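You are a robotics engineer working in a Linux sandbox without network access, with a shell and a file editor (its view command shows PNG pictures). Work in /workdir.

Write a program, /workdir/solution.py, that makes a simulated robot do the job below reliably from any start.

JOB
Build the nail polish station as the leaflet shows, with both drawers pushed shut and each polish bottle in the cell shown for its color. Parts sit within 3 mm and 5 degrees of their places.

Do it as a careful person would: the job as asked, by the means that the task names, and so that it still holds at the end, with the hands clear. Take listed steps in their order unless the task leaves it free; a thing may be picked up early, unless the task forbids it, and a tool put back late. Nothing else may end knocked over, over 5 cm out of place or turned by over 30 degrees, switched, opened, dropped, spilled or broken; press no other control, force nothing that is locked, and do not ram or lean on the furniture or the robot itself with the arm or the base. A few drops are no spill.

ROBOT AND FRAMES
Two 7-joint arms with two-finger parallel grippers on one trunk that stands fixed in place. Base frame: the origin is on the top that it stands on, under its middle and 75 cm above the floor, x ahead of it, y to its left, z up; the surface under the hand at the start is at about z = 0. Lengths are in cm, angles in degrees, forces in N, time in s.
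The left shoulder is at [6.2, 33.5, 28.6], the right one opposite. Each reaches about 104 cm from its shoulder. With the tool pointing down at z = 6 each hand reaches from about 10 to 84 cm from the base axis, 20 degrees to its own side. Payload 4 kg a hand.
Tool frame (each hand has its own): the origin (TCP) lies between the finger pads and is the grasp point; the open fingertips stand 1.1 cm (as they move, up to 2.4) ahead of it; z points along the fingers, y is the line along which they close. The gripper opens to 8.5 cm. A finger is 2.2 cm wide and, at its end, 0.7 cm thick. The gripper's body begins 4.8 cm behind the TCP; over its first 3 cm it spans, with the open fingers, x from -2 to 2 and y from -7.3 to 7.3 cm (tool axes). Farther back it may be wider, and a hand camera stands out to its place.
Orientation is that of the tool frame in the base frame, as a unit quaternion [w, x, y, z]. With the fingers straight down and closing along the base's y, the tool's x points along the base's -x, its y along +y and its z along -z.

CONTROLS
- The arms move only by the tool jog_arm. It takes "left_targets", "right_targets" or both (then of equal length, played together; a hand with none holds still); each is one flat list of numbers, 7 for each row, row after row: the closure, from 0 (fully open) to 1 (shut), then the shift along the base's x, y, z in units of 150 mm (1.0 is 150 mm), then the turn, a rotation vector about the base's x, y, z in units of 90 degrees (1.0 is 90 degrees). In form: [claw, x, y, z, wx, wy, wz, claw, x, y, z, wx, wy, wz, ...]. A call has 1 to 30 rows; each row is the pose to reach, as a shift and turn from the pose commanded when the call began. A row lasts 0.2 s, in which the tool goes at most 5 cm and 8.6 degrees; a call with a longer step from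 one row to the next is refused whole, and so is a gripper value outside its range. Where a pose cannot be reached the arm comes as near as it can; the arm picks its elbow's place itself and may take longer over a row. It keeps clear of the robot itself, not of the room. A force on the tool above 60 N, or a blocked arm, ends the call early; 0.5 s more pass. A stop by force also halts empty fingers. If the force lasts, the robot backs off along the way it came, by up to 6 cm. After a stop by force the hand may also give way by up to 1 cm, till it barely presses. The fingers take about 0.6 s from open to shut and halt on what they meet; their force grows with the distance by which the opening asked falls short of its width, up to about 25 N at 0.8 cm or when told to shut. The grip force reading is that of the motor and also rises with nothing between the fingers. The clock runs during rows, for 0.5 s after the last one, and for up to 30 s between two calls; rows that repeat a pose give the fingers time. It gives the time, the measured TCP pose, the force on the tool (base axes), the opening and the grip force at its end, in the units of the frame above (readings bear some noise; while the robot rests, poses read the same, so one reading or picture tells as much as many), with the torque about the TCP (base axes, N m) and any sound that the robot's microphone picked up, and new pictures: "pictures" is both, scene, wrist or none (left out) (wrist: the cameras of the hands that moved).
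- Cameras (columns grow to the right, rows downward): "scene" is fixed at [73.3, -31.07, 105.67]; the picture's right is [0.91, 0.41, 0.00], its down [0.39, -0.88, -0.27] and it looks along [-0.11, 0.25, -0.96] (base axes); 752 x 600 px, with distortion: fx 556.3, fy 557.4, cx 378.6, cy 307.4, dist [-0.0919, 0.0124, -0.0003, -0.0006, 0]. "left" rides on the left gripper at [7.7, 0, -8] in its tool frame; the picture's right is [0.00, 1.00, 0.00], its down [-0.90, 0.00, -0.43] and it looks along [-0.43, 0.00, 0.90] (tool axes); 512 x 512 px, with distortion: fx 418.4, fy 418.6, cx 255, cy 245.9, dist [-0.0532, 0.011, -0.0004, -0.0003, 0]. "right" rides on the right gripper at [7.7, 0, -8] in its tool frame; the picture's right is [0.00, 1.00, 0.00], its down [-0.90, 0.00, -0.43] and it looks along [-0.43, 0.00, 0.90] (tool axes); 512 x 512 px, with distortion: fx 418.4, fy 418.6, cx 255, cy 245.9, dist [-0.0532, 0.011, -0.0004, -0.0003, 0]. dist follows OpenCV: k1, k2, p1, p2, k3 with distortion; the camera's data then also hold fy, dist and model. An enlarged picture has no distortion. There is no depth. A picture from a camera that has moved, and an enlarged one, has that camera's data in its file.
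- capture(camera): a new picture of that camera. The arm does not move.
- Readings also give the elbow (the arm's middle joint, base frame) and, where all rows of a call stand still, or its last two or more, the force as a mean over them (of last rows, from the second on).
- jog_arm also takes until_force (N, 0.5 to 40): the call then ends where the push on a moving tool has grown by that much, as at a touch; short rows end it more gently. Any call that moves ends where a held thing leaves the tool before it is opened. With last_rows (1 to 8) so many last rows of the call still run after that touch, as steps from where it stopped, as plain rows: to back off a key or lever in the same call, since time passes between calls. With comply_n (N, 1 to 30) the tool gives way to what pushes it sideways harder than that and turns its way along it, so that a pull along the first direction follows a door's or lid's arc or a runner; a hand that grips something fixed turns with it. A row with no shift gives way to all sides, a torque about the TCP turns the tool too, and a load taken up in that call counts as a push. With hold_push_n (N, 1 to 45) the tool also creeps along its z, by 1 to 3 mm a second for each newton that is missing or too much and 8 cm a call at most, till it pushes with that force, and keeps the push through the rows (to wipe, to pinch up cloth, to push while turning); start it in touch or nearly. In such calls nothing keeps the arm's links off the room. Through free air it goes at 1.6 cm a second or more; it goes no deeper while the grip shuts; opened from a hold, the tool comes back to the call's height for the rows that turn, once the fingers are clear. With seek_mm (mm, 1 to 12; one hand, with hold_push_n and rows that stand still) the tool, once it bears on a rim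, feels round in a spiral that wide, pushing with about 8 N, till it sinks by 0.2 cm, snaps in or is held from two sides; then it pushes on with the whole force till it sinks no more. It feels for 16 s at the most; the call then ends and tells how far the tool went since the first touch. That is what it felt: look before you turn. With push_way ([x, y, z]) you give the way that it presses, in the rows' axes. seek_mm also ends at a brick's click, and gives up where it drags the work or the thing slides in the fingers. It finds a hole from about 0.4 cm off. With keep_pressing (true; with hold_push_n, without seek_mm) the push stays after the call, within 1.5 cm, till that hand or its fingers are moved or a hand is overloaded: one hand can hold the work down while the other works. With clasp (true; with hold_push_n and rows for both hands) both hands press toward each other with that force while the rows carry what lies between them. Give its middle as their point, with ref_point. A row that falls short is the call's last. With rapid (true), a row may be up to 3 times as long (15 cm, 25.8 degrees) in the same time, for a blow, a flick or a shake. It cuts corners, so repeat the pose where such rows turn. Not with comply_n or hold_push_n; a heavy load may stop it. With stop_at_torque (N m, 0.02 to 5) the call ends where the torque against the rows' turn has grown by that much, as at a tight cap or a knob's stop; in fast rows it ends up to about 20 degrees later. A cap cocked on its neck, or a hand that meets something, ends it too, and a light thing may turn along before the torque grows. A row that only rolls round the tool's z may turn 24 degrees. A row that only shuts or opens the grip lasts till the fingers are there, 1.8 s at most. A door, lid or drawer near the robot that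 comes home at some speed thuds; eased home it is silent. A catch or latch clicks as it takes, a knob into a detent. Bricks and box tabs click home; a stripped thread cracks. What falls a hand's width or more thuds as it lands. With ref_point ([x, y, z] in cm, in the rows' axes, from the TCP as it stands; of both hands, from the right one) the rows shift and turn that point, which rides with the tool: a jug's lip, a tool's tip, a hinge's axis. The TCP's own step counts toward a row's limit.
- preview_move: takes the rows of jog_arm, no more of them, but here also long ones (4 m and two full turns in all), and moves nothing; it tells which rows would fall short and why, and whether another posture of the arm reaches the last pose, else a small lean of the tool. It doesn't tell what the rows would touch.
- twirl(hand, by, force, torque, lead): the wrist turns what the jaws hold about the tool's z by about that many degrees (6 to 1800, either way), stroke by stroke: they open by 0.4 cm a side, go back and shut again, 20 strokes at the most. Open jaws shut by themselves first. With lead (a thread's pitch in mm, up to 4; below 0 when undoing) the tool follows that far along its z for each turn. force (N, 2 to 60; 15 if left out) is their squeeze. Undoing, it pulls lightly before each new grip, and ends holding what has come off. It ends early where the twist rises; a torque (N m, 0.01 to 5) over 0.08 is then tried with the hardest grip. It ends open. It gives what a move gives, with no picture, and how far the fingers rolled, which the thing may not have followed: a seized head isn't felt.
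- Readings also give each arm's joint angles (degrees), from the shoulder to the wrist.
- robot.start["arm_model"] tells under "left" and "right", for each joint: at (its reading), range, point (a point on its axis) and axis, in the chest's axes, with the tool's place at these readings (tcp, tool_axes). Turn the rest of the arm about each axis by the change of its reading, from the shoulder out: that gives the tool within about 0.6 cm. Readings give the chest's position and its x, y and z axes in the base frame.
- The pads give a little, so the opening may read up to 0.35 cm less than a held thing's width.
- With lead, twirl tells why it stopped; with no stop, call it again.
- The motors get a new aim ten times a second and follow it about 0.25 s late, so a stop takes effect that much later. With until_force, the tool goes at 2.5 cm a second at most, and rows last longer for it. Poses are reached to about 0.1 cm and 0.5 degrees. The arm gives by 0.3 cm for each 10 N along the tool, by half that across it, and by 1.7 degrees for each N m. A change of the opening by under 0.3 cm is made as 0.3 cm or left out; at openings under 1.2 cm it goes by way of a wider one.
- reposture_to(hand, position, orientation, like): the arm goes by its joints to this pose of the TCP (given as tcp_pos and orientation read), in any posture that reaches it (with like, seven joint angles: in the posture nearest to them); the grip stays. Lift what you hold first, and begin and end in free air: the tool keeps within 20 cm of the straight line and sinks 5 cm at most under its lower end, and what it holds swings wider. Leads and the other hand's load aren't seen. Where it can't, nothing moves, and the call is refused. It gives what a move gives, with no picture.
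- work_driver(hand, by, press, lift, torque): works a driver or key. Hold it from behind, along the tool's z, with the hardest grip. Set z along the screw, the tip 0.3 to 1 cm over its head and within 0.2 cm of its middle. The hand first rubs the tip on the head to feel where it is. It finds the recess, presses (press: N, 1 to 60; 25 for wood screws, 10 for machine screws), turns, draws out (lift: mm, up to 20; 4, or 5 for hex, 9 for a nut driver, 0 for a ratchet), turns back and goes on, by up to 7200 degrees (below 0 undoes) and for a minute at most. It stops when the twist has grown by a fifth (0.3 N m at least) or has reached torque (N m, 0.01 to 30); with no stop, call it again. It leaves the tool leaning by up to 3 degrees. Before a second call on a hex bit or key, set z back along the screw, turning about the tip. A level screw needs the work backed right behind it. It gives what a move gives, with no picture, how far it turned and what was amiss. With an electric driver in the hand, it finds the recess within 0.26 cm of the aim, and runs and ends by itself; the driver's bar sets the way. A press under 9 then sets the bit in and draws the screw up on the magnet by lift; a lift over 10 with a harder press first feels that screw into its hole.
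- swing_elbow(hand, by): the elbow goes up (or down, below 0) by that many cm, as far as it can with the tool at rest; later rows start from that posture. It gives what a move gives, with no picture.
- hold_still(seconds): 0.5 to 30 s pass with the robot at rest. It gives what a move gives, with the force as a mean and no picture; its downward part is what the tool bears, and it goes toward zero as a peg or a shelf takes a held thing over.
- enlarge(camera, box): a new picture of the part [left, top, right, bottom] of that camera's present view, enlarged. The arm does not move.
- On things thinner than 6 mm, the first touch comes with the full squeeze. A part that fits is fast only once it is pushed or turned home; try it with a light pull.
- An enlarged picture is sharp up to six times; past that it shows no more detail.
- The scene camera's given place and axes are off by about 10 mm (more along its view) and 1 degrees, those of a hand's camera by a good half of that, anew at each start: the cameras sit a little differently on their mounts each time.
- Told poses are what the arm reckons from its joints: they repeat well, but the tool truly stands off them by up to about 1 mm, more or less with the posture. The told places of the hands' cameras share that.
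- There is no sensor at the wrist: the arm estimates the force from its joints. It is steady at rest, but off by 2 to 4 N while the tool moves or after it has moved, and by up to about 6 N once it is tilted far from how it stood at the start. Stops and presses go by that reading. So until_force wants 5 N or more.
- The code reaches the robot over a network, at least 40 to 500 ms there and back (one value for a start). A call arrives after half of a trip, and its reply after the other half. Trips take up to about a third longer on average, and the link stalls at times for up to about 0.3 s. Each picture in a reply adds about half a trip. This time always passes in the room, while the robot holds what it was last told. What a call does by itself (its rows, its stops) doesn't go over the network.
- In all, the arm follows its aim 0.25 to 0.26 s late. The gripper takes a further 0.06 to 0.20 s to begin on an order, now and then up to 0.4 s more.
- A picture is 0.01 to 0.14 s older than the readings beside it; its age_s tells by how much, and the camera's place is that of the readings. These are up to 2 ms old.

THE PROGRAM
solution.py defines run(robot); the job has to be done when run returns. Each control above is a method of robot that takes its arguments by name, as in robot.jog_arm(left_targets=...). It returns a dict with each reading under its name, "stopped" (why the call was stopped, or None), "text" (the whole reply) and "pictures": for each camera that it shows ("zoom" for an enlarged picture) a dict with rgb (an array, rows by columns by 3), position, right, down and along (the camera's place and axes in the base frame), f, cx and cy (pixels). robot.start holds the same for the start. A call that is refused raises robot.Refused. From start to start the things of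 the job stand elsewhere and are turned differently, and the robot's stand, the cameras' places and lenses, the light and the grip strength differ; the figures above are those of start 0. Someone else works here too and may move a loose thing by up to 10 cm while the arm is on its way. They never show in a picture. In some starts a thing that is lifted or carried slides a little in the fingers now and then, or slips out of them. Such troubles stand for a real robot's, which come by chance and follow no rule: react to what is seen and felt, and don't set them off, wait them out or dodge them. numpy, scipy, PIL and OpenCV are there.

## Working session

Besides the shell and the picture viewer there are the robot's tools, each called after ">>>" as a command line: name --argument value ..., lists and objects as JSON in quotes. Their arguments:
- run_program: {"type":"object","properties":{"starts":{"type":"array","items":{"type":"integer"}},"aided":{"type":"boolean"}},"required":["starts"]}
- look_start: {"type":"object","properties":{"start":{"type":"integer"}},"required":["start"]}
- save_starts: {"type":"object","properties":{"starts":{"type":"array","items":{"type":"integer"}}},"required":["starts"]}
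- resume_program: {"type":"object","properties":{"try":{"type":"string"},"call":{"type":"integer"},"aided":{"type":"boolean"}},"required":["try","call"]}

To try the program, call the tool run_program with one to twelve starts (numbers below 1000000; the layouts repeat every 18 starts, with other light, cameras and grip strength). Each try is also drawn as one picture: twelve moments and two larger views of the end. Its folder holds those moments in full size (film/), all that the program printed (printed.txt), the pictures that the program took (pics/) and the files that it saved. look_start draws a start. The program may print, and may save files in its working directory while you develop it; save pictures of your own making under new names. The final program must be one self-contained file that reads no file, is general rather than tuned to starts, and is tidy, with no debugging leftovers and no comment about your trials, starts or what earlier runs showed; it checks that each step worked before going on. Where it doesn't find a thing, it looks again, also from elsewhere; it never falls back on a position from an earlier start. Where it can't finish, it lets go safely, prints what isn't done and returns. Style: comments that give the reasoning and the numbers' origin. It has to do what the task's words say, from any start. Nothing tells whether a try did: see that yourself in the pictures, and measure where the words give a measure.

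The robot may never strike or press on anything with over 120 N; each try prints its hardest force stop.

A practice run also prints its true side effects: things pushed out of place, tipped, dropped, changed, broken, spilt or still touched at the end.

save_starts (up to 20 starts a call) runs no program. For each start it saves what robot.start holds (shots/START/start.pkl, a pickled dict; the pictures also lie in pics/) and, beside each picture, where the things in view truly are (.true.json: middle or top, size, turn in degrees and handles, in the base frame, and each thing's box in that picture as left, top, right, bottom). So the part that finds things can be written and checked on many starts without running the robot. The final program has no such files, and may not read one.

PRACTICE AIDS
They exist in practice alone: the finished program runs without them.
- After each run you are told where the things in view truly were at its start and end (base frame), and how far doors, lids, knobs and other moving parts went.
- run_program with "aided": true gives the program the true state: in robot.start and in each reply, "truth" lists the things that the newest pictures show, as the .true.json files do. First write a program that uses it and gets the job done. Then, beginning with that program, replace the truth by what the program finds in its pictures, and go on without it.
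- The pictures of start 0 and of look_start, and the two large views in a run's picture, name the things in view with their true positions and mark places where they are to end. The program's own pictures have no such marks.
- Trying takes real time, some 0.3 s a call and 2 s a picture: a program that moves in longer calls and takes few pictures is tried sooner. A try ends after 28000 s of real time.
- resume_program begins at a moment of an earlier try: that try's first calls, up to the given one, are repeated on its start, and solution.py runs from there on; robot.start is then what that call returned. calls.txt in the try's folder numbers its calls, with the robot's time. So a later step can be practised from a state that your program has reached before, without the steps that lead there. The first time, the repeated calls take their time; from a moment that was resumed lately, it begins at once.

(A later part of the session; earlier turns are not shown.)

```bash
cd /workdir && ls && wc -l src/*.py && cat mk.sh full.py devtail.py
```

```text
cat.py
dbg.py
dev.py
devtail.py
dv.py
e1.py
e2.py
ed.py
exp.py
full.py
mk.sh
pics
runs
scene_mounts.pkl
shots
solution.py
src
src_024
start0
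t1.py
t10.py
t11.py
t12.py
t13.py
t14.py
t2.py
t3.py
t4.py
t5.py
t6.py
t7.py
t8.py
t9.py
tools.py
top.py
v
xlib.py
   123 src/a_geom.py
   218 src/b_shapes.py
   301 src/c_vision.py
   257 src/d_arm.py
   172 src/e_room.py
    97 src/f_look.py
   129 src/g_find.py
   224 src/h_survey.py
   169 src/i_plan.py
   324 src/j_handle.py
   236 src/k_build.py
  2250 total
#!/bin/sh
# mk.sh [extra files]: development build
cd /workdir; cat src/[a-z]_*.py devtail.py "$@" > solution.py
def run(robot):
    job=Builder(robot); JOB.append(job)
    try: job.survey()
    except Trouble as e: print('SURVEY',e); return
    checkpoint(job,'survey'); go_on(job)
# ---- development only ----
import pickle, time, os
np.set_printoptions(precision=2,suppress=True,linewidth=250,formatter={'float':lambda x:('%.2f'%x).rstrip('0').rstrip('.')})
CALLS=[0]; LOG=[]
_call=Link.call
def _counted(self,name,**k):
    r=_call(self,name,**k); CALLS[0]+=1; return r
Link.call=_counted
def _ls(self): return {k:(v if k!='readings' else {a:b for a,b in v.items() if a!='pictures'}) for k,v in self.__dict__.items() if k!='robot'}
Link.__getstate__=_ls
import io
class _P(pickle.Pickler):
    def reducer_override(self,o):
        if type(o).__name__ in globals() and globals()[type(o).__name__] is type(o) and type(o).__module__==Shape.__module__ and not isinstance(o,BaseException):
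            st=o.__getstate__() if type(o) is Link else dict(o.__dict__)
            if type(o) is View: st.pop('smooth',None)
            if isinstance(o,Shape):
                for n,v in globals().items():
                    if v is o: return (eval,(n,))
            return (eval,('object.__new__(%s)'%type(o).__name__,),st)
        return NotImplemented
def dump(o,name):
    with open(name,'wb') as f: _P(f).dump(o)
class _U(pickle.Unpickler):
    def find_class(self,m,n):
        if n=='eval': return lambda s: eval(s,globals())
        return super().find_class(m,n)
def undump(name):
    with open(name,'rb') as f: o=_U(f).load()
    if isinstance(o,tuple) and hasattr(o[0],'things'):
        if hasattr(o[0],'full_rack'):
            for t in o[0].things: t.seat=t.__dict__.pop('pose'); t.holder=None; t.riders=[]
            for t in getattr(o[0],'plates',[]): t.sit_in(o[0].rack)
            del o[0].full_rack
        o[0].trunk=o[0].things[:3]
        for h in o[0].hands:
            if not hasattr(h,'aimed'): h.aimed=h.told
            if not hasattr(h,'bent'): h.posture,h.bent=np.zeros(7),h.mount
        for v in getattr(o[0],'lenses',{}).values(): wake(v)
    return o
def wake(v):
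    if not hasattr(v,'smooth'): v.smooth=cv2.GaussianBlur(v.rgb.astype(np.float32),(0,0),0.7)
    return v
def checkpoint(job,label=''):
    dump((job,CALLS[0]),'ck_%d.pkl'%CALLS[0]); TRACE('CK',None,[],label)
def resume(robot,path):
    job,CALLS[0]=undump(path); job.link.robot=robot; job.link.readings.update(robot.start); return job
def overlay(view,things,others=(),scale=1):
    wake(view)
    im=cv2.resize(view.rgb,None,fx=scale,fy=scale,interpolation=cv2.INTER_CUBIC) if scale!=1 else view.rgb.copy()
    for t in things:
        own,px,n,pol=seen_edges(view,t,others)
        if len(own)<1: continue
        off,c=find_edges(view,px,n,pol,3)
        for p,o,cc in zip(px,off,c):
            col=(0,255,0) if abs(o)<1.5 and cc>MIN_CONTRAST else (255,0,0)
            cv2.circle(im,tuple(np.round(((p+.5)*scale-.5)*16).astype(int).tolist()),12,col,-1,cv2.LINE_AA,4)
    return im
def strip(ims,name,n=4):
    h=max(i.shape[0] for i in ims); w=max(i.shape[1] for i in ims); n=min(n,len(ims))
    o=np.zeros(((len(ims)+n-1)//n*h,n*w,3),np.uint8)
    for k,i in enumerate(ims): o[k//n*h:k//n*h+i.shape[0],k%n*w:k%n*w+i.shape[1]]=i
    cv2.imwrite(name,o[...,::-1])
def true_pose(t):
    return shift(t['centre'][0],t['centre'][1],t['foot_top_z'][0])@turn('z',t['yaw'])
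NT=[0]; QUIET=set()
def TRACE(tag,thing,views,*vals,things=None):
    NT[0]+=1; os.makedirs('tr',exist_ok=True)
    with open('trace.txt','a') as f: print(NT[0],'c%d'%CALLS[0],'t%d'%(JOB[0].link.readings['time_s'] if JOB else 0),tag,thing.name if thing else '',*[np.round(v,2) if not isinstance(v,(str,type(None),bool,np.bool_)) else v for v in vals],file=f)
    if views and JOB: strip([overlay(v,things or [thing],JOB[0].things) for v in views],'tr/%03d_%s.jpg'%(NT[0],tag),3)
JOB=[]
FULL_RACK=None
def against_truth(job,tr):
    names={'station base':[job.base],'bamboo tray':[job.tray],'small drawer':job.drawers,'polish bottle':list(job.bottles.values()),'long panel':job.plates[3:4]}
    out=[]
    for t in tr:
        if t['name'] in names:
            m=min(names[t['name']],key=lambda x:np.linalg.norm(x.middle-t['centre']))
            d=m.middle-t['centre']; e='%s %.1f'%(m.name[:3],np.linalg.norm(d))
            if t['name']!='polish bottle': e+='/%.0f'%((yaw_of(m.pose)-t['yaw']+180)%360-180)
            if abs(lean_of(m.pose)-t['tilt'])>2.5: e+=' tilt %.0f/%.0f'%(lean_of(m.pose),t['tilt'])
            out.append(e)
    return ', '.join(out)
def go_on(job,first=0,last=99):
    t0=time.time()
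    try:
        for k,(what,step,*args) in enumerate(job.steps()):
            if first<=k<=last:
                job.persist(step,*args); checkpoint(job,'%d %s'%(k,what))
    except Trouble as e: print('FAILED',k,what)
    else: job.clear_view(); print('DONE')
    print('real',round(time.time()-t0),'cpu',round(time.process_time()))
```

```bash
cd /workdir && cat src/a_geom.py src/b_shapes.py src/c_vision.py
```

```text
import functools
import itertools

import cv2
import numpy as np
from scipy.spatial.distance import cdist
from scipy.spatial.transform import Rotation

# --------------------------------------------------------------------------
# Poses. All are 4 x 4 matrices; lengths are in cm and angles in degrees.
# --------------------------------------------------------------------------

UP = np.array([0.0, 0.0, 1.0])


def shift(x=0.0, y=0.0, z=0.0):
    pose = np.eye(4)
    pose[:3, 3] = x, y, z
    return pose


def turn(axis, degrees):
    """A turn about the axis 'x', 'y' or 'z'."""
    i = 'xyz'.index(axis)
    j, k = (i + 1) % 3, (i + 2) % 3
    pose = np.eye(4)
    pose[j, j] = pose[k, k] = np.cos(np.radians(degrees))
    pose[k, j] = np.sin(np.radians(degrees))
    pose[j, k] = -pose[k, j]
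    return pose


def make_pose(position, axes):
    pose = shift(*position)
    pose[:3, :3] = Rotation.from_matrix(axes).as_matrix()   # squares up rounded axes
    return pose


def inverse(pose):
    back = np.eye(4)
    back[:3, :3] = pose[:3, :3].T
    back[:3, 3] = -pose[:3, :3].T @ pose[:3, 3]
    return back


def apply(pose, points):
    return np.asarray(points, float) @ pose[:3, :3].T + pose[:3, 3]


def from_vector(six):
    """The pose for a shift and a rotation vector in degrees."""
    pose = shift(*six[:3])
    pose[:3, :3] = Rotation.from_rotvec(six[3:], degrees=True).as_matrix()
    return pose


def to_vector(pose):
    return np.r_[pose[:3, 3], Rotation.from_matrix(pose[:3, :3]).as_rotvec(degrees=True)]


def step_between(start, end):
    """The shift and the turn from one pose to another, in the base's axes."""
    spin = Rotation.from_matrix(end[:3, :3] @ start[:3, :3].T).as_rotvec(degrees=True)
    return np.r_[end[:3, 3] - start[:3, 3], spin]


def stepped(pose, six):
    """The pose after a shift and a turn about its own origin, in the base's axes."""
    moved = from_vector(six)
    moved[:3, :3] = moved[:3, :3] @ pose[:3, :3]
    moved[:3, 3] += pose[:3, 3]
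    return moved


def raised(pose, by):
    return shift(0, 0, by) @ pose


def backed(tool, by):
    """The tool's pose drawn back along its fingers."""
    return tool @ shift(0, 0, -by)


def levelled(pose, height):
    return shift(*pose[:2, 3], height) @ turn('z', yaw_of(pose))


def between(start, end, spacing):
    """Poses along the straight way from one pose to another, both included."""
    six = step_between(start, end)
    count = int(max(np.linalg.norm(six[:3]), np.linalg.norm(six[3:]) / 4) / spacing) + 2
    return np.array([stepped(start, share * six) for share in np.linspace(0, 1, count)])


def apart(a, b):
    """Distance and angle between two poses."""
    six = step_between(a, b)
    return np.linalg.norm(six[:3]), np.linalg.norm(six[3:])


def yaw_of(pose):
    return np.degrees(np.arctan2(pose[1, 0], pose[0, 0]))


def lean_of(pose):
    """How far the pose's z axis is from upright."""
    return np.degrees(np.arccos(np.clip(pose[2, 2], -1.0, 1.0)))


def box_about(middle, half, count=2):
    """The corners of a cube, or a finer grid of points in it."""
    return np.add(middle, list(itertools.product(np.linspace(-half, half, count), repeat=3)))


NOWHERE = shift(0, 0, -1000)    # the pose of a thing that hasn't been found


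def TRACE(*a): pass  # DEV
def unit(vectors):
    vectors = np.asarray(vectors, float)
    return vectors / np.maximum(np.linalg.norm(vectors, axis=-1, keepdims=True), 1e-9)


# --------------------------------------------------------------------------
# The kit's shapes, measured in close pictures. A part's x runs along its length,
# y to its back and z up, from the middle of its underside.
# --------------------------------------------------------------------------

class Shape:
    """Solid boxes (to hide things and to keep clear of) and the straight edges that show."""

    def __init__(self, boxes, spacing=0.25):
        self.boxes = np.array(boxes, float).reshape(-1, 3, 2).transpose(0, 2, 1)   # low, high corner
        self.screens = self.boxes
        self.spacing = spacing
        self.points, self.along, self.outward = (np.zeros((0, 3)) for _ in range(3))
        self.polarity = np.zeros(0)
        self.names = []  # DEV

    @property
    def size(self):
        return np.ptp(self.boxes.reshape(-1, 3), axis=0)

    def edge(self, start, end, outward, polarity=0, trim=0.08):
        """polarity 1: the picture is darker on the edge's outward side; 0.5: mostly so; 0: either way."""
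        start, end = np.array(start, float), np.array(end, float)
        length = np.linalg.norm(end - start)
        count = max(3, int(length / self.spacing))
        share = np.linspace(trim, length - trim, count)[:, None] / length
        self.points = np.r_[self.points, start + share * (end - start)]
        self.along = np.r_[self.along, np.tile(unit(end - start), (count, 1))]
        self.outward = np.r_[self.outward, np.tile(outward, (count, 1))]
        self.polarity = np.r_[self.polarity, np.full(count, polarity)]
        self.names += [(tuple(start.round(3).tolist()), tuple(end.round(3).tolist()))] * count  # DEV

    def rim(self, xs, ys, z, hole=False, polarity=0, trim=0.1):
        """A level rectangle: the outline of a face, or of a hole in one."""
        for side in (0, 1):
            sign = (2 * side - 1) * (-1 if hole else 1)
            self.edge((xs[0], ys[side], z), (xs[1], ys[side], z), (0, sign, 0), polarity, trim)
            self.edge((xs[side], ys[0], z), (xs[side], ys[1], z), (sign, 0, 0), polarity, trim)

    def uprights(self, xs, ys, zs):
        for (i, x), (j, y) in itertools.product(enumerate(xs), enumerate(ys)):
            self.edge((x, y, zs[0]), (x, y, zs[1]), (2 * i - 1, 2 * j - 1, 0))

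    def groove(self, mouth, inward):
        """The outline of a divider's groove, 0.5 wide and 0.3 deep, in the top of a wall."""
        mouth, inward = np.array(mouth), np.array(inward)
        across = 0.25 * np.cross(UP, inward)
        self.edge(mouth + 0.3 * inward - across, mouth + 0.3 * inward + across, -inward, 1)
        for side in (-across, across):
            self.edge(mouth + side, mouth + side + 0.3 * inward, -unit(side), 1)

    def outline(self, view, to_camera):
        """The points that the shape itself doesn't hide, their normals in the picture, polarity."""
        eye = inverse(to_camera)[:3, 3]
        keep = ~hidden(self.points, eye, np.eye(4), self.screens, -0.01)
        points = self.points[keep]

        def image_of(vectors):
            return (view.pixels(apply(to_camera, points + 0.01 * vectors[keep]))
                    - view.pixels(apply(to_camera, points)))

        tangent = unit(image_of(self.along))
        normals = np.stack([-tangent[:, 1], tangent[:, 0]], axis=1)
        normals *= np.where(np.sum(normals * image_of(self.outward), axis=1) < 0, -1, 1)[:, None]
        return points, normals, self.polarity[keep]


def around(middle, width):
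    return middle - width / 2, middle + width / 2


BASE_TOP = 1.8
SHORT_SLOTS = [(x, 0.15) for x in (-8.8, 0.0, 8.8)]
LONG_SLOT_Y = 5.56


def base_shape():
    shape = Shape([[around(0, 20), around(0, 13.7), (0, BASE_TOP)]])
    shape.rim(around(0, 20), around(0, 13.7), BASE_TOP, polarity=0.5, trim=0.8)   # round corners
    for x, y in SHORT_SLOTS:
        shape.rim(around(x, 0.7), around(y, 9.0), BASE_TOP, hole=True, polarity=1)
    shape.rim(around(0, 17.1), around(LONG_SLOT_Y, 0.7), BASE_TOP, hole=True, polarity=1)
    return shape


TRAY_TOP = 4.0
WELL_FLOOR = 1.0
WELL_X, WELL_Y = (-8.3, 8.3), (-5.0, 3.0)
GROOVES_X = (-4.25, 0.0, 4.25)
GROOVE_Y = -1.0
MIRROR_SLOT_Y = 4.6


def tray_shape():
    xs, ys, zs = around(0, 19.4), around(0, 11.7), (0, TRAY_TOP)
    shape = Shape([[xs, ys, (0, WELL_FLOOR)], [xs, (ys[0], WELL_Y[0]), zs], [xs, (WELL_Y[1], ys[1]), zs],
                   [(xs[0], WELL_X[0]), ys, zs], [(WELL_X[1], xs[1]), ys, zs]])
    shape.rim(xs, ys, TRAY_TOP, trim=0.5)
    shape.rim(xs, ys, 0.0, trim=0.5)
    shape.rim(WELL_X, WELL_Y, TRAY_TOP, hole=True, polarity=1)
    shape.rim(around(0, 12.1), around(MIRROR_SLOT_Y, 0.55), TRAY_TOP, hole=True, polarity=1)
    for side in (0, 1):
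        shape.groove((WELL_X[side], GROOVE_Y, TRAY_TOP), (2 * side - 1, 0, 0))
        for x in GROOVES_X:
            shape.groove((x, WELL_Y[side], TRAY_TOP), (0, 2 * side - 1, 0))
    return shape


def drawer_shape():
    xs, ys, zs, wall = around(0, 8.0), around(0, 10.0), (0, 3.8), 0.4
    inner_x, inner_y = around(0, 8.0 - 2 * wall), around(0, 10.0 - 2 * wall)
    shape = Shape([[xs, ys, (0, wall)], [xs, (ys[0], inner_y[0]), zs], [xs, (inner_y[1], ys[1]), zs],
                   [(xs[0], inner_x[0]), ys, zs], [(inner_x[1], xs[1]), ys, zs],
                   [around(0, 1.4), (-6.4, -5.0), around(1.9, 1.4)]])
    shape.rim(xs, ys, zs[1], polarity=1, trim=0.2)
    shape.rim(inner_x, inner_y, zs[1], hole=True, polarity=1)
    shape.rim(xs, ys, 0.12, trim=0.2)       # rounded off, so the shadow begins a little way up
    ring = np.array([(np.cos(angle), 0, np.sin(angle)) for angle in np.radians(np.arange(0, 361, 45))])
    for a, b in zip(ring, ring[1:]):
        shape.edge((0, -6.35, 1.9) + 0.76 * a, (0, -6.35, 1.9) + 0.76 * b, unit(a + b))
    shape.screens = shape.boxes[:-1]        # the knob's box would hide the knob's own rim
    return shape


def plate_shape(length, thickness, height, notches=(), notched_top=True):
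    """A flat part on edge. Notches are 0.45 wide and go half way through its height."""
    xs, ys = around(0, length), around(0, thickness)
    shape = Shape([[xs, ys, (0, height)]])
    notched, whole = (height, 0.0) if notched_top else (0.0, height)
    shape.rim(xs, ys, whole)
    shape.uprights(xs, ys, (0, height))
    ends = [xs[0], *itertools.chain(*(around(x, 0.45) for x in notches)), xs[1]]
    for piece in zip(ends[::2], ends[1::2]):
        shape.rim(piece, ys, notched)
    for x in notches:
        shape.uprights(around(x, 0.45), ys, sorted((height / 2, notched)))
    return shape


SHORT_PANEL = plate_shape(8.9, 0.6, 5.4)
LONG_PANEL = plate_shape(17.0, 0.6, 5.4)
LONG_DIVIDER = plate_shape(17.1, 0.4, 3.0, GROOVES_X)
SHORT_DIVIDER = plate_shape(8.5, 0.4, 3.0, (0.0,), notched_top=False)
MIRROR = plate_shape(12.0, 0.5, 11.0)


def slab_shape(length, width, height):
    shape = Shape([[around(0, length), around(0, width), (0, height)]], spacing=0.5)
    shape.rim(around(0, length), around(0, width), height, polarity=-1, trim=0.8)
    return shape


RACK = slab_shape(25.0, 31.0, 1.2)
MAT = slab_shape(25.0, 33.0, 0.8)

# The rack holds each flat part in a slot of its own: name, shape, pose in the rack.
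RACKED = ([('short panel', SHORT_PANEL, shift(x, -2.8, 0.4) @ turn('z', 90)) for x in (6, -2, -10)]
          + [('long panel', LONG_PANEL, shift(0, 5.5, 0.4)), ('long divider', LONG_DIVIDER, shift(0, 9.5, 0.4))]
          + [('short divider', SHORT_DIVIDER, shift(x, -2.8, 0.4) @ turn('z', 90)) for x in (10, 2, -6)]
          + [('mirror', MIRROR, shift(0, 13.5, 0.4))])


def leaflet_shape():
    """A sheet of 42.3 x 29 that leans back at 56 degrees, with the room behind it for its stand."""
    foot, head = np.array([0, 0, 1.0]), np.array([0, 16.2, 25.0])
    shape = Shape([[around(0, 42.3), (head[1] * k / 12, 18), (0, 3 + 2 * k)] for k in range(12)], spacing=0.7)
    half = np.array([21.15, 0, 0])
    shape.edge(foot - half, foot + half, (0, -1, 0), 1)
    shape.edge(head - half, head + half, (0, 1, 0), 1)
    for side in (-half, half):
        shape.edge(foot + side, head + side, unit(side), 1)
    shape.screens = shape.boxes[:0]     # the boxes enclose the sheet, yet don't hide it
    return shape


LEAFLET = leaflet_shape()
BASKET = Shape([[around(0, 28), around(0, 35), (0, 12)]])     # with 3 cm to spare all round


class BottleShape(Shape):
    """A body of revolution. Its outline is that of two convex pieces: the flask and the cap."""

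    PROFILES = ([(1.55, 0.0), (1.7, 0.2), (1.7, 3.2), (0.8, 4.05)], [(0.78, 4.05), (0.65, 7.2)])

    def __init__(self):
        super().__init__([[around(0, 3.4), around(0, 2.0), (0, 3.5)], [around(0, 2.0), around(0, 3.4), (0, 3.5)],
                          [around(0, 2.8), around(0, 2.8), (0, 3.5)], [around(0, 1.5), around(0, 1.5), (0, 7.2)]])
        angles = np.radians(np.arange(0, 360, 10))
        self.pieces = [np.array([(r * np.cos(a), r * np.sin(a), z) for r, z in profile for a in angles])
                       for profile in self.PROFILES]

    def hulls(self, view, to_camera):
        """For each piece, the corners of its outline in the bottle's frame and in the picture."""
        found = []
        for piece in self.pieces:
            pixels = view.pixels(apply(to_camera, piece)).astype(np.float32)
            order = cv2.convexHull(pixels, returnPoints=False).ravel()
            found.append((piece[order], pixels[order]))
        return found

    def outline(self, view, to_camera):
        hulls = self.hulls(view, to_camera)
        points, normals = [], []
        for (corners, pixels), (_, other) in zip(hulls, hulls[::-1]):
            for i in range(len(corners)):
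                count = int(np.linalg.norm(corners[i] - corners[i - 1]) / self.spacing) + 1
                dx, dy = unit(pixels[i] - pixels[i - 1])
                for share in (np.arange(count) + 0.5) / count:
                    pixel = pixels[i - 1] + share * (pixels[i] - pixels[i - 1])
                    if cv2.pointPolygonTest(other, (float(pixel[0]), float(pixel[1])), False) < 0:
                        points.append(corners[i - 1] + share * (corners[i] - corners[i - 1]))
                        normals.append((dy, -dx))
        return np.reshape(points, (-1, 3)), np.reshape(normals, (-1, 2)), np.zeros(len(points))


BASE, TRAY, DRAWER, BOTTLE = base_shape(), tray_shape(), drawer_shape(), BottleShape()


# --------------------------------------------------------------------------
# Pictures, and fitting the shapes' edges to them.
# --------------------------------------------------------------------------

class Estimate:
    """A pose that a fit may change: its value, and the belief (mean, spread) it starts from."""

    def __init__(self, pose, spread):
        self.believe(pose, spread)

    def believe(self, pose, spread):
        """spread: standard deviations along and about the pose's own axes."""
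        self.pose = pose.copy()
        self.prior = pose.copy()
        self.spread = np.array(spread, float)


class Thing(Estimate):
    """Something on the table. Once it sits in a holder, the two move as one."""

    def __init__(self, name, shape, pose, spread=(1, 1, 0.1, 0.3, 0.3, 3)):
        self.name, self.shape = name, shape
        self.holder, self.riders = None, []
        super().__init__(pose, spread)

    @property
    def pose(self):
        return self.holder.pose @ self.seat if self.holder else self.seat

    @pose.setter
    def pose(self, pose):
        if self.holder:
            self.holder.pose = pose @ inverse(self.seat)
        else:
            self.seat = pose

    def sit_in(self, holder, seat=None):
        """Join a holder, or with None leave it; at the seat given, else without moving."""
        if seat is None:
            seat = inverse(holder.pose) @ self.pose if holder else self.pose
        if self.holder:
            self.holder.riders.remove(self)
        if holder:
            holder.riders.append(self)
        self.holder, self.seat = holder, seat

    @property
    def middle(self):
        return apply(self.pose, (self.shape.boxes[:, 0].min(axis=0) + self.shape.boxes[:, 1].max(axis=0)) / 2)

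    @property
    def radius(self):
        return np.linalg.norm(self.shape.size) / 2

    @property
    def corners(self):
        return apply(self.pose, list(itertools.product(*zip(self.shape.boxes[:, 0].min(axis=0),
                                                            self.shape.boxes[:, 1].max(axis=0)))))


class View:
    """One picture with its camera. The true camera is the told one times its mount error."""

    def __init__(self, picture, mount, cast=1.0):
        self.rgb = picture['rgb']
        self.smooth = cv2.GaussianBlur(self.rgb.astype(np.float32), (0, 0), 0.7)
        axes = np.stack([picture['right'], picture['down'], picture['along']], axis=1)
        self.told = make_pose(picture['position'], axes)
        self.mount, self.cast = mount, cast
        self.focal = np.array([picture['f'], picture.get('fy', picture['f'])])
        self.centre = np.array([picture['cx'], picture['cy']])
        self.dist = picture.get('dist', np.zeros(5))
        self.size = np.array(self.rgb.shape[1::-1])
        self.blockers = []      # (pose, boxes) of what may stand in the way, such as fingers

    @property
    def pose(self):
        return self.told @ self.mount.pose

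    def pixels(self, local):
        """Pixels of points given in the camera's frame (OpenCV's lens model)."""
        flat = local[..., :2] / np.maximum(local[..., 2:], 1e-3)
        flat = np.clip(flat, -1.5, 1.5)     # far outside the picture the model folds back
        x, y = flat[..., 0], flat[..., 1]
        k1, k2, p1, p2, _ = self.dist
        r2 = x * x + y * y
        radial = 1 + k1 * r2 + k2 * r2 * r2
        bent = np.stack([x * radial + 2 * p1 * x * y + p2 * (r2 + 2 * x * x),
                         y * radial + p1 * (r2 + 2 * y * y) + 2 * p2 * x * y], axis=-1)
        return bent * self.focal + self.centre

    def project(self, points):
        return self.pixels(apply(inverse(self.pose), points))

    def on_plane(self, pixel, height):
        """The point at that height which shows at the pixel."""
        ray = np.r_[(pixel - self.centre) / self.focal, 1.0]
        for _ in range(5):      # undoes the lens's distortion
            ray[:2] += (pixel - self.pixels(ray)) / self.focal
        ray = self.pose[:3, :3] @ ray
        return self.pose[:3, 3] + ray * (height - self.pose[2, 3]) / min(ray[2], -0.05)

    def inside(self, pixels, margin=0.0):
        return np.all((pixels >= margin) & (pixels <= self.size - 1 - margin), axis=-1)

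    def colours(self, pixels):
        """The picture's colours at an array of pixels, interpolated."""
        flat = pixels.reshape(-1, 2).astype(np.float32)
        if not len(flat):
            return np.zeros(pixels.shape[:-1] + (3,), np.float32)
        rows = np.resize(flat, (len(flat) // 1024 + 1, 1024, 2))    # remap limits a map's sides
        found = cv2.remap(self.smooth, rows, None, cv2.INTER_LINEAR, borderMode=cv2.BORDER_REPLICATE)
        return found.reshape(-1, 3)[:len(flat)].reshape(pixels.shape[:-1] + (3,))


def hidden(points, eye, pose, boxes, grow=0.0):
    """Which points have one of the boxes, placed by pose, between them and the eye."""
    if not len(boxes) or not len(points):
        return np.zeros(len(points), bool)
    back = inverse(pose)
    start = apply(back, points)[:, None]
    end = apply(back, eye)
    if (np.any(np.maximum(start.max(axis=(0, 1)), end) < boxes[:, 0].min(axis=0) - grow)
            or np.any(np.minimum(start.min(axis=(0, 1)), end) > boxes[:, 1].max(axis=0) + grow)):
        return np.zeros(len(points), bool)      # all lines of sight pass on one side
    way = end - start
    way[np.abs(way) < 1e-9] = 1e-9
    a, b = (boxes[:, 0] - grow - start) / way, (boxes[:, 1] + grow - start) / way
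    enter, leave = np.minimum(a, b).max(axis=2), np.maximum(a, b).min(axis=2)
    return np.any((leave > np.maximum(enter, 0)) & (enter < 1), axis=1)


def seen_edges(view, thing, others):
    """The visible edge points of the thing and its riders: own frame, pixels, normals there, polarity."""
    to_camera = inverse(view.pose) @ thing.pose
    own, normals, polarity = thing.shape.outline(view, to_camera)
    pixels = view.pixels(apply(to_camera, own))
    keep = view.inside(pixels, 4)
    points, eye = apply(thing.pose, own), view.pose[:3, 3]
    screens = [(other.pose, other.shape.boxes) for other in others if other is not thing] + view.blockers
    for pose, boxes in screens:
        # Grown by 1 mm: an edge right beside something else's is easily confused with it.
        keep[keep] = ~hidden(points[keep], eye, pose, boxes, 0.1)
    found = [(own[keep], pixels[keep], normals[keep], polarity[keep])]
    for rider in thing.riders:
        own, *rest = seen_edges(view, rider, others)
        found.append((apply(rider.seat, own), *rest))
    return [np.concatenate(column) for column in zip(*found)]


def find_edges(view, pixels, normals, polarity, reach):
    """Offset along each normal to the best edge within reach pixels, and that edge's contrast."""
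    steps = np.arange(-np.ceil(reach) - 2, np.ceil(reach) + 2.1, 0.5)
    across = np.stack([-normals[:, 1], normals[:, 0]], axis=1)
    line = pixels[:, None] + normals[:, None] * steps[:, None]
    profile = sum(view.colours(line + k * across[:, None]) for k in (-1.5, 0, 1.5)) / 3
    slope = profile[:, 2:] - profile[:, :-2]
    contrast = np.linalg.norm(slope, axis=2) / np.sqrt(3)
    # Where the model knows which side is darker, edges of the other sense are all but ruled out.
    contrast *= 1 - 0.85 * np.maximum(np.sign(slope.mean(axis=2)) * polarity[:, None], 0)
    left, mid, right = contrast[:, :-2], contrast[:, 1:-1], contrast[:, 2:]
    steps = steps[2:-2]
    # The root keeps a strong edge farther off from outbidding a clear one nearby.
    merit = np.sqrt(mid) * np.exp(-0.5 * (steps / (0.6 * reach)) ** 2) * ((mid >= left) & (mid > right))
    best = merit.argmax(axis=1)
    rows = np.arange(len(best))
    a, b, c = left[rows, best], mid[rows, best], right[rows, best]
    fine = np.clip(0.5 * (a - c) / np.minimum(a - 2 * b + c, -1e-6), -1, 1)
    return steps[best] + 0.5 * fine, np.where(merit[rows, best] > 0, b, 0.0)


MIN_CONTRAST = 2.5      # grey levels per pixel; the cameras' grain stays under it once smoothed


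def fit(pairs, free, others=(), reaches=(0.4, 0.25, 0.15, 0.08, 0.06)):
    """Move the free estimates (things, mounts) till the edges of the (view, thing) pairs match.

    Each round looks for edges within the next of the reaches (cm at the thing), then solves a
    robust least-squares problem that includes the estimates' priors.
    """
    column = {id(item): 6 * i for i, item in enumerate(free)}
    per_degree = np.r_[np.ones(3), np.full(3, np.pi / 180)]
    for reach in reaches:
        matches = []
        for view, thing in pairs:
            own, pixels, normals, polarity = seen_edges(view, thing, others)
            if len(own) < 3:
                continue
            depth = np.median(apply(inverse(view.pose) @ thing.pose, own)[:, 2])
            span = np.clip(reach * view.focal[0] / depth, 2.0, 40.0)
            offsets, contrast = find_edges(view, pixels, normals, polarity, span)
            trust = np.clip((contrast - MIN_CONTRAST) / (2 * MIN_CONTRAST), 0, 1)
            # Errors along one edge are alike, so points count for less than their number.
            noise = np.hypot(1.0, 0.04 * view.focal[0] / depth)
            matches.append((view, thing, own, normals, pixels + normals * offsets[:, None],
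                            trust / noise ** 2, max(0.3 * span, 0.6)))
        for _ in range(4):
            hessian, gradient = np.zeros((6 * len(free),) * 2), np.zeros(6 * len(free))
            for item in free:
                i = column[id(item)]
                hessian[i:i + 6, i:i + 6] = np.diag(item.spread ** -2)
                gradient[i:i + 6] = to_vector(inverse(item.pose) @ item.prior) / item.spread ** 2
            for view, thing, own, normals, targets, weight, scale in matches:
                to_camera = inverse(view.pose) @ thing.pose
                local = apply(to_camera, own)
                miss = np.sum((targets - view.pixels(local)) * normals, axis=1)
                # How the miss changes as a point moves in the camera's frame.
                pull = normals * view.focal / local[:, 2:]
                pull = np.c_[pull, -np.sum(pull * local[:, :2], axis=1) / local[:, 2]]
                jacobian = np.zeros((len(own), 6 * len(free)))
                if id(thing) in column:
                    turned = pull @ to_camera[:3, :3]
                    i = column[id(thing)]
                    jacobian[:, i:i + 6] = np.c_[turned, np.cross(own, turned)] * per_degree
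                if id(view.mount) in column:
                    i = column[id(view.mount)]
                    jacobian[:, i:i + 6] = -np.c_[pull, np.cross(local, pull)] * per_degree
                weighted = jacobian.T * (weight / (1 + (miss / scale) ** 2) ** 2)
                hessian += weighted @ jacobian
                gradient += weighted @ miss
            change = np.linalg.solve(hessian, gradient)
            for item in free:
                i = column[id(item)]
                item.pose = item.pose @ from_vector(change[i:i + 6])
    covariance = np.linalg.inv(hessian)
    for item in free:
        i = column[id(item)]
        item.doubt = np.sqrt(np.diag(covariance)[i:i + 6])


def moves(**ranges):
    """All combinations of small moves, given as x=(limit, step) and so on; rx, ry, rz are turns."""
    lines = [np.arange(-round(ranges[key][0] / ranges[key][1]), round(ranges[key][0] / ranges[key][1]) + 1)
             * ranges[key][1] if key in ranges else [0.0] for key in ('x', 'y', 'z', 'rx', 'ry', 'rz')]
    grid = np.array(list(itertools.product(*lines)))
    poses = np.tile(np.eye(4), (len(grid), 1, 1))
    poses[:, :3, 3] = grid[:, :3]
    poses[:, :3, :3] = Rotation.from_rotvec(grid[:, 3:], degrees=True).as_matrix()
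    return poses


def search(views, thing, tries, blur, others=()):
    """Put the thing at the best of its pose times each of the tries; blur is their spacing in cm.

    A fit only finds edges near where it starts, and thin parts have a wrong edge close by.
    """
    total = np.zeros(len(tries))
    for view in views:
        own, _, normals, polarity = seen_edges(view, thing, others)
        if len(own) < 3:
            continue
        some = slice(None, None, len(own) // 120 + 1)
        to_camera = inverse(view.pose) @ thing.pose @ tries
        local = own[some] @ to_camera[:, :3, :3].transpose(0, 2, 1) + to_camera[:, None, :3, 3]
        pixels = view.pixels(local)
        span = normals[some] * max(1.0, 0.7 * blur * view.focal[0] / np.median(local[..., 2]))
        step = view.colours(pixels + span) - view.colours(pixels - span)
        contrast = np.linalg.norm(step, axis=2) / np.sqrt(3)
        contrast = contrast / (contrast + 12) * (1 - 1.3 * np.maximum(np.sign(step.mean(axis=2)) * polarity[some], 0))
        total += np.sum(contrast * view.inside(pixels), axis=1)
    # Of tries that do equally well, the smallest wins.
    size = np.linalg.norm(tries[:, :3, 3], axis=1) + 5 * np.linalg.norm(tries[:, :3, :3] - np.eye(3), axis=(1, 2))
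    thing.pose = thing.pose @ tries[np.argmax(total - 0.03 * np.abs(total).max() * size / (size.max() + 1e-9))]


def support(view, thing, others=(), within=0.06):
    """The share of the thing's visible edge points that lie on an edge, and their number."""
    own, pixels, normals, polarity = seen_edges(view, thing, others)
    if len(own) < 3:
        return 0.0, 0
    depth = np.median(apply(inverse(view.pose) @ thing.pose, own)[:, 2])
    span = max(within * view.focal[0] / depth, 1.0)
    offsets, contrast = find_edges(view, pixels, normals, polarity, 2 * span)
    return float(np.mean((np.abs(offsets) < span) & (contrast > MIN_CONTRAST))), len(own)


def track(views, thing, searches, others):
    """Fit a thing that may have moved: from where it was, then from the best of each (tries, blur).

    The first view is the measure of the others, whose cameras may shift a little to agree with it.
    """
    free = [thing] + [view.mount for view in views[1:]]
    starts, best = [item.pose for item in free], (-np.inf, 0.0, None)
    for rank, wider in enumerate([None, *searches]):
        if rank > 1 and best[1] > 0.8:      # a right fit has 85 % or more, a wrong one under 70
            break
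        for item, pose in zip(free, starts):
            item.pose = pose
        if wider:
            search(views, thing, *wider, others)
        thing.believe(thing.pose, thing.spread)
        fit([(view, thing) for view in views], free, others, (0.3, 0.2, 0.12, 0.08))
        shares, counts = np.array([support(view, thing, others, 0.08) for view in views]).T
        score = counts @ (shares - 0.4 - 0.02 * rank)
        if score > best[0]:
            best = score, shares @ counts / max(counts.sum(), 1), [item.pose for item in free]
    for item, pose in zip(free, best[2]):
        item.pose = pose
    thing.believe(thing.pose, thing.spread)
```

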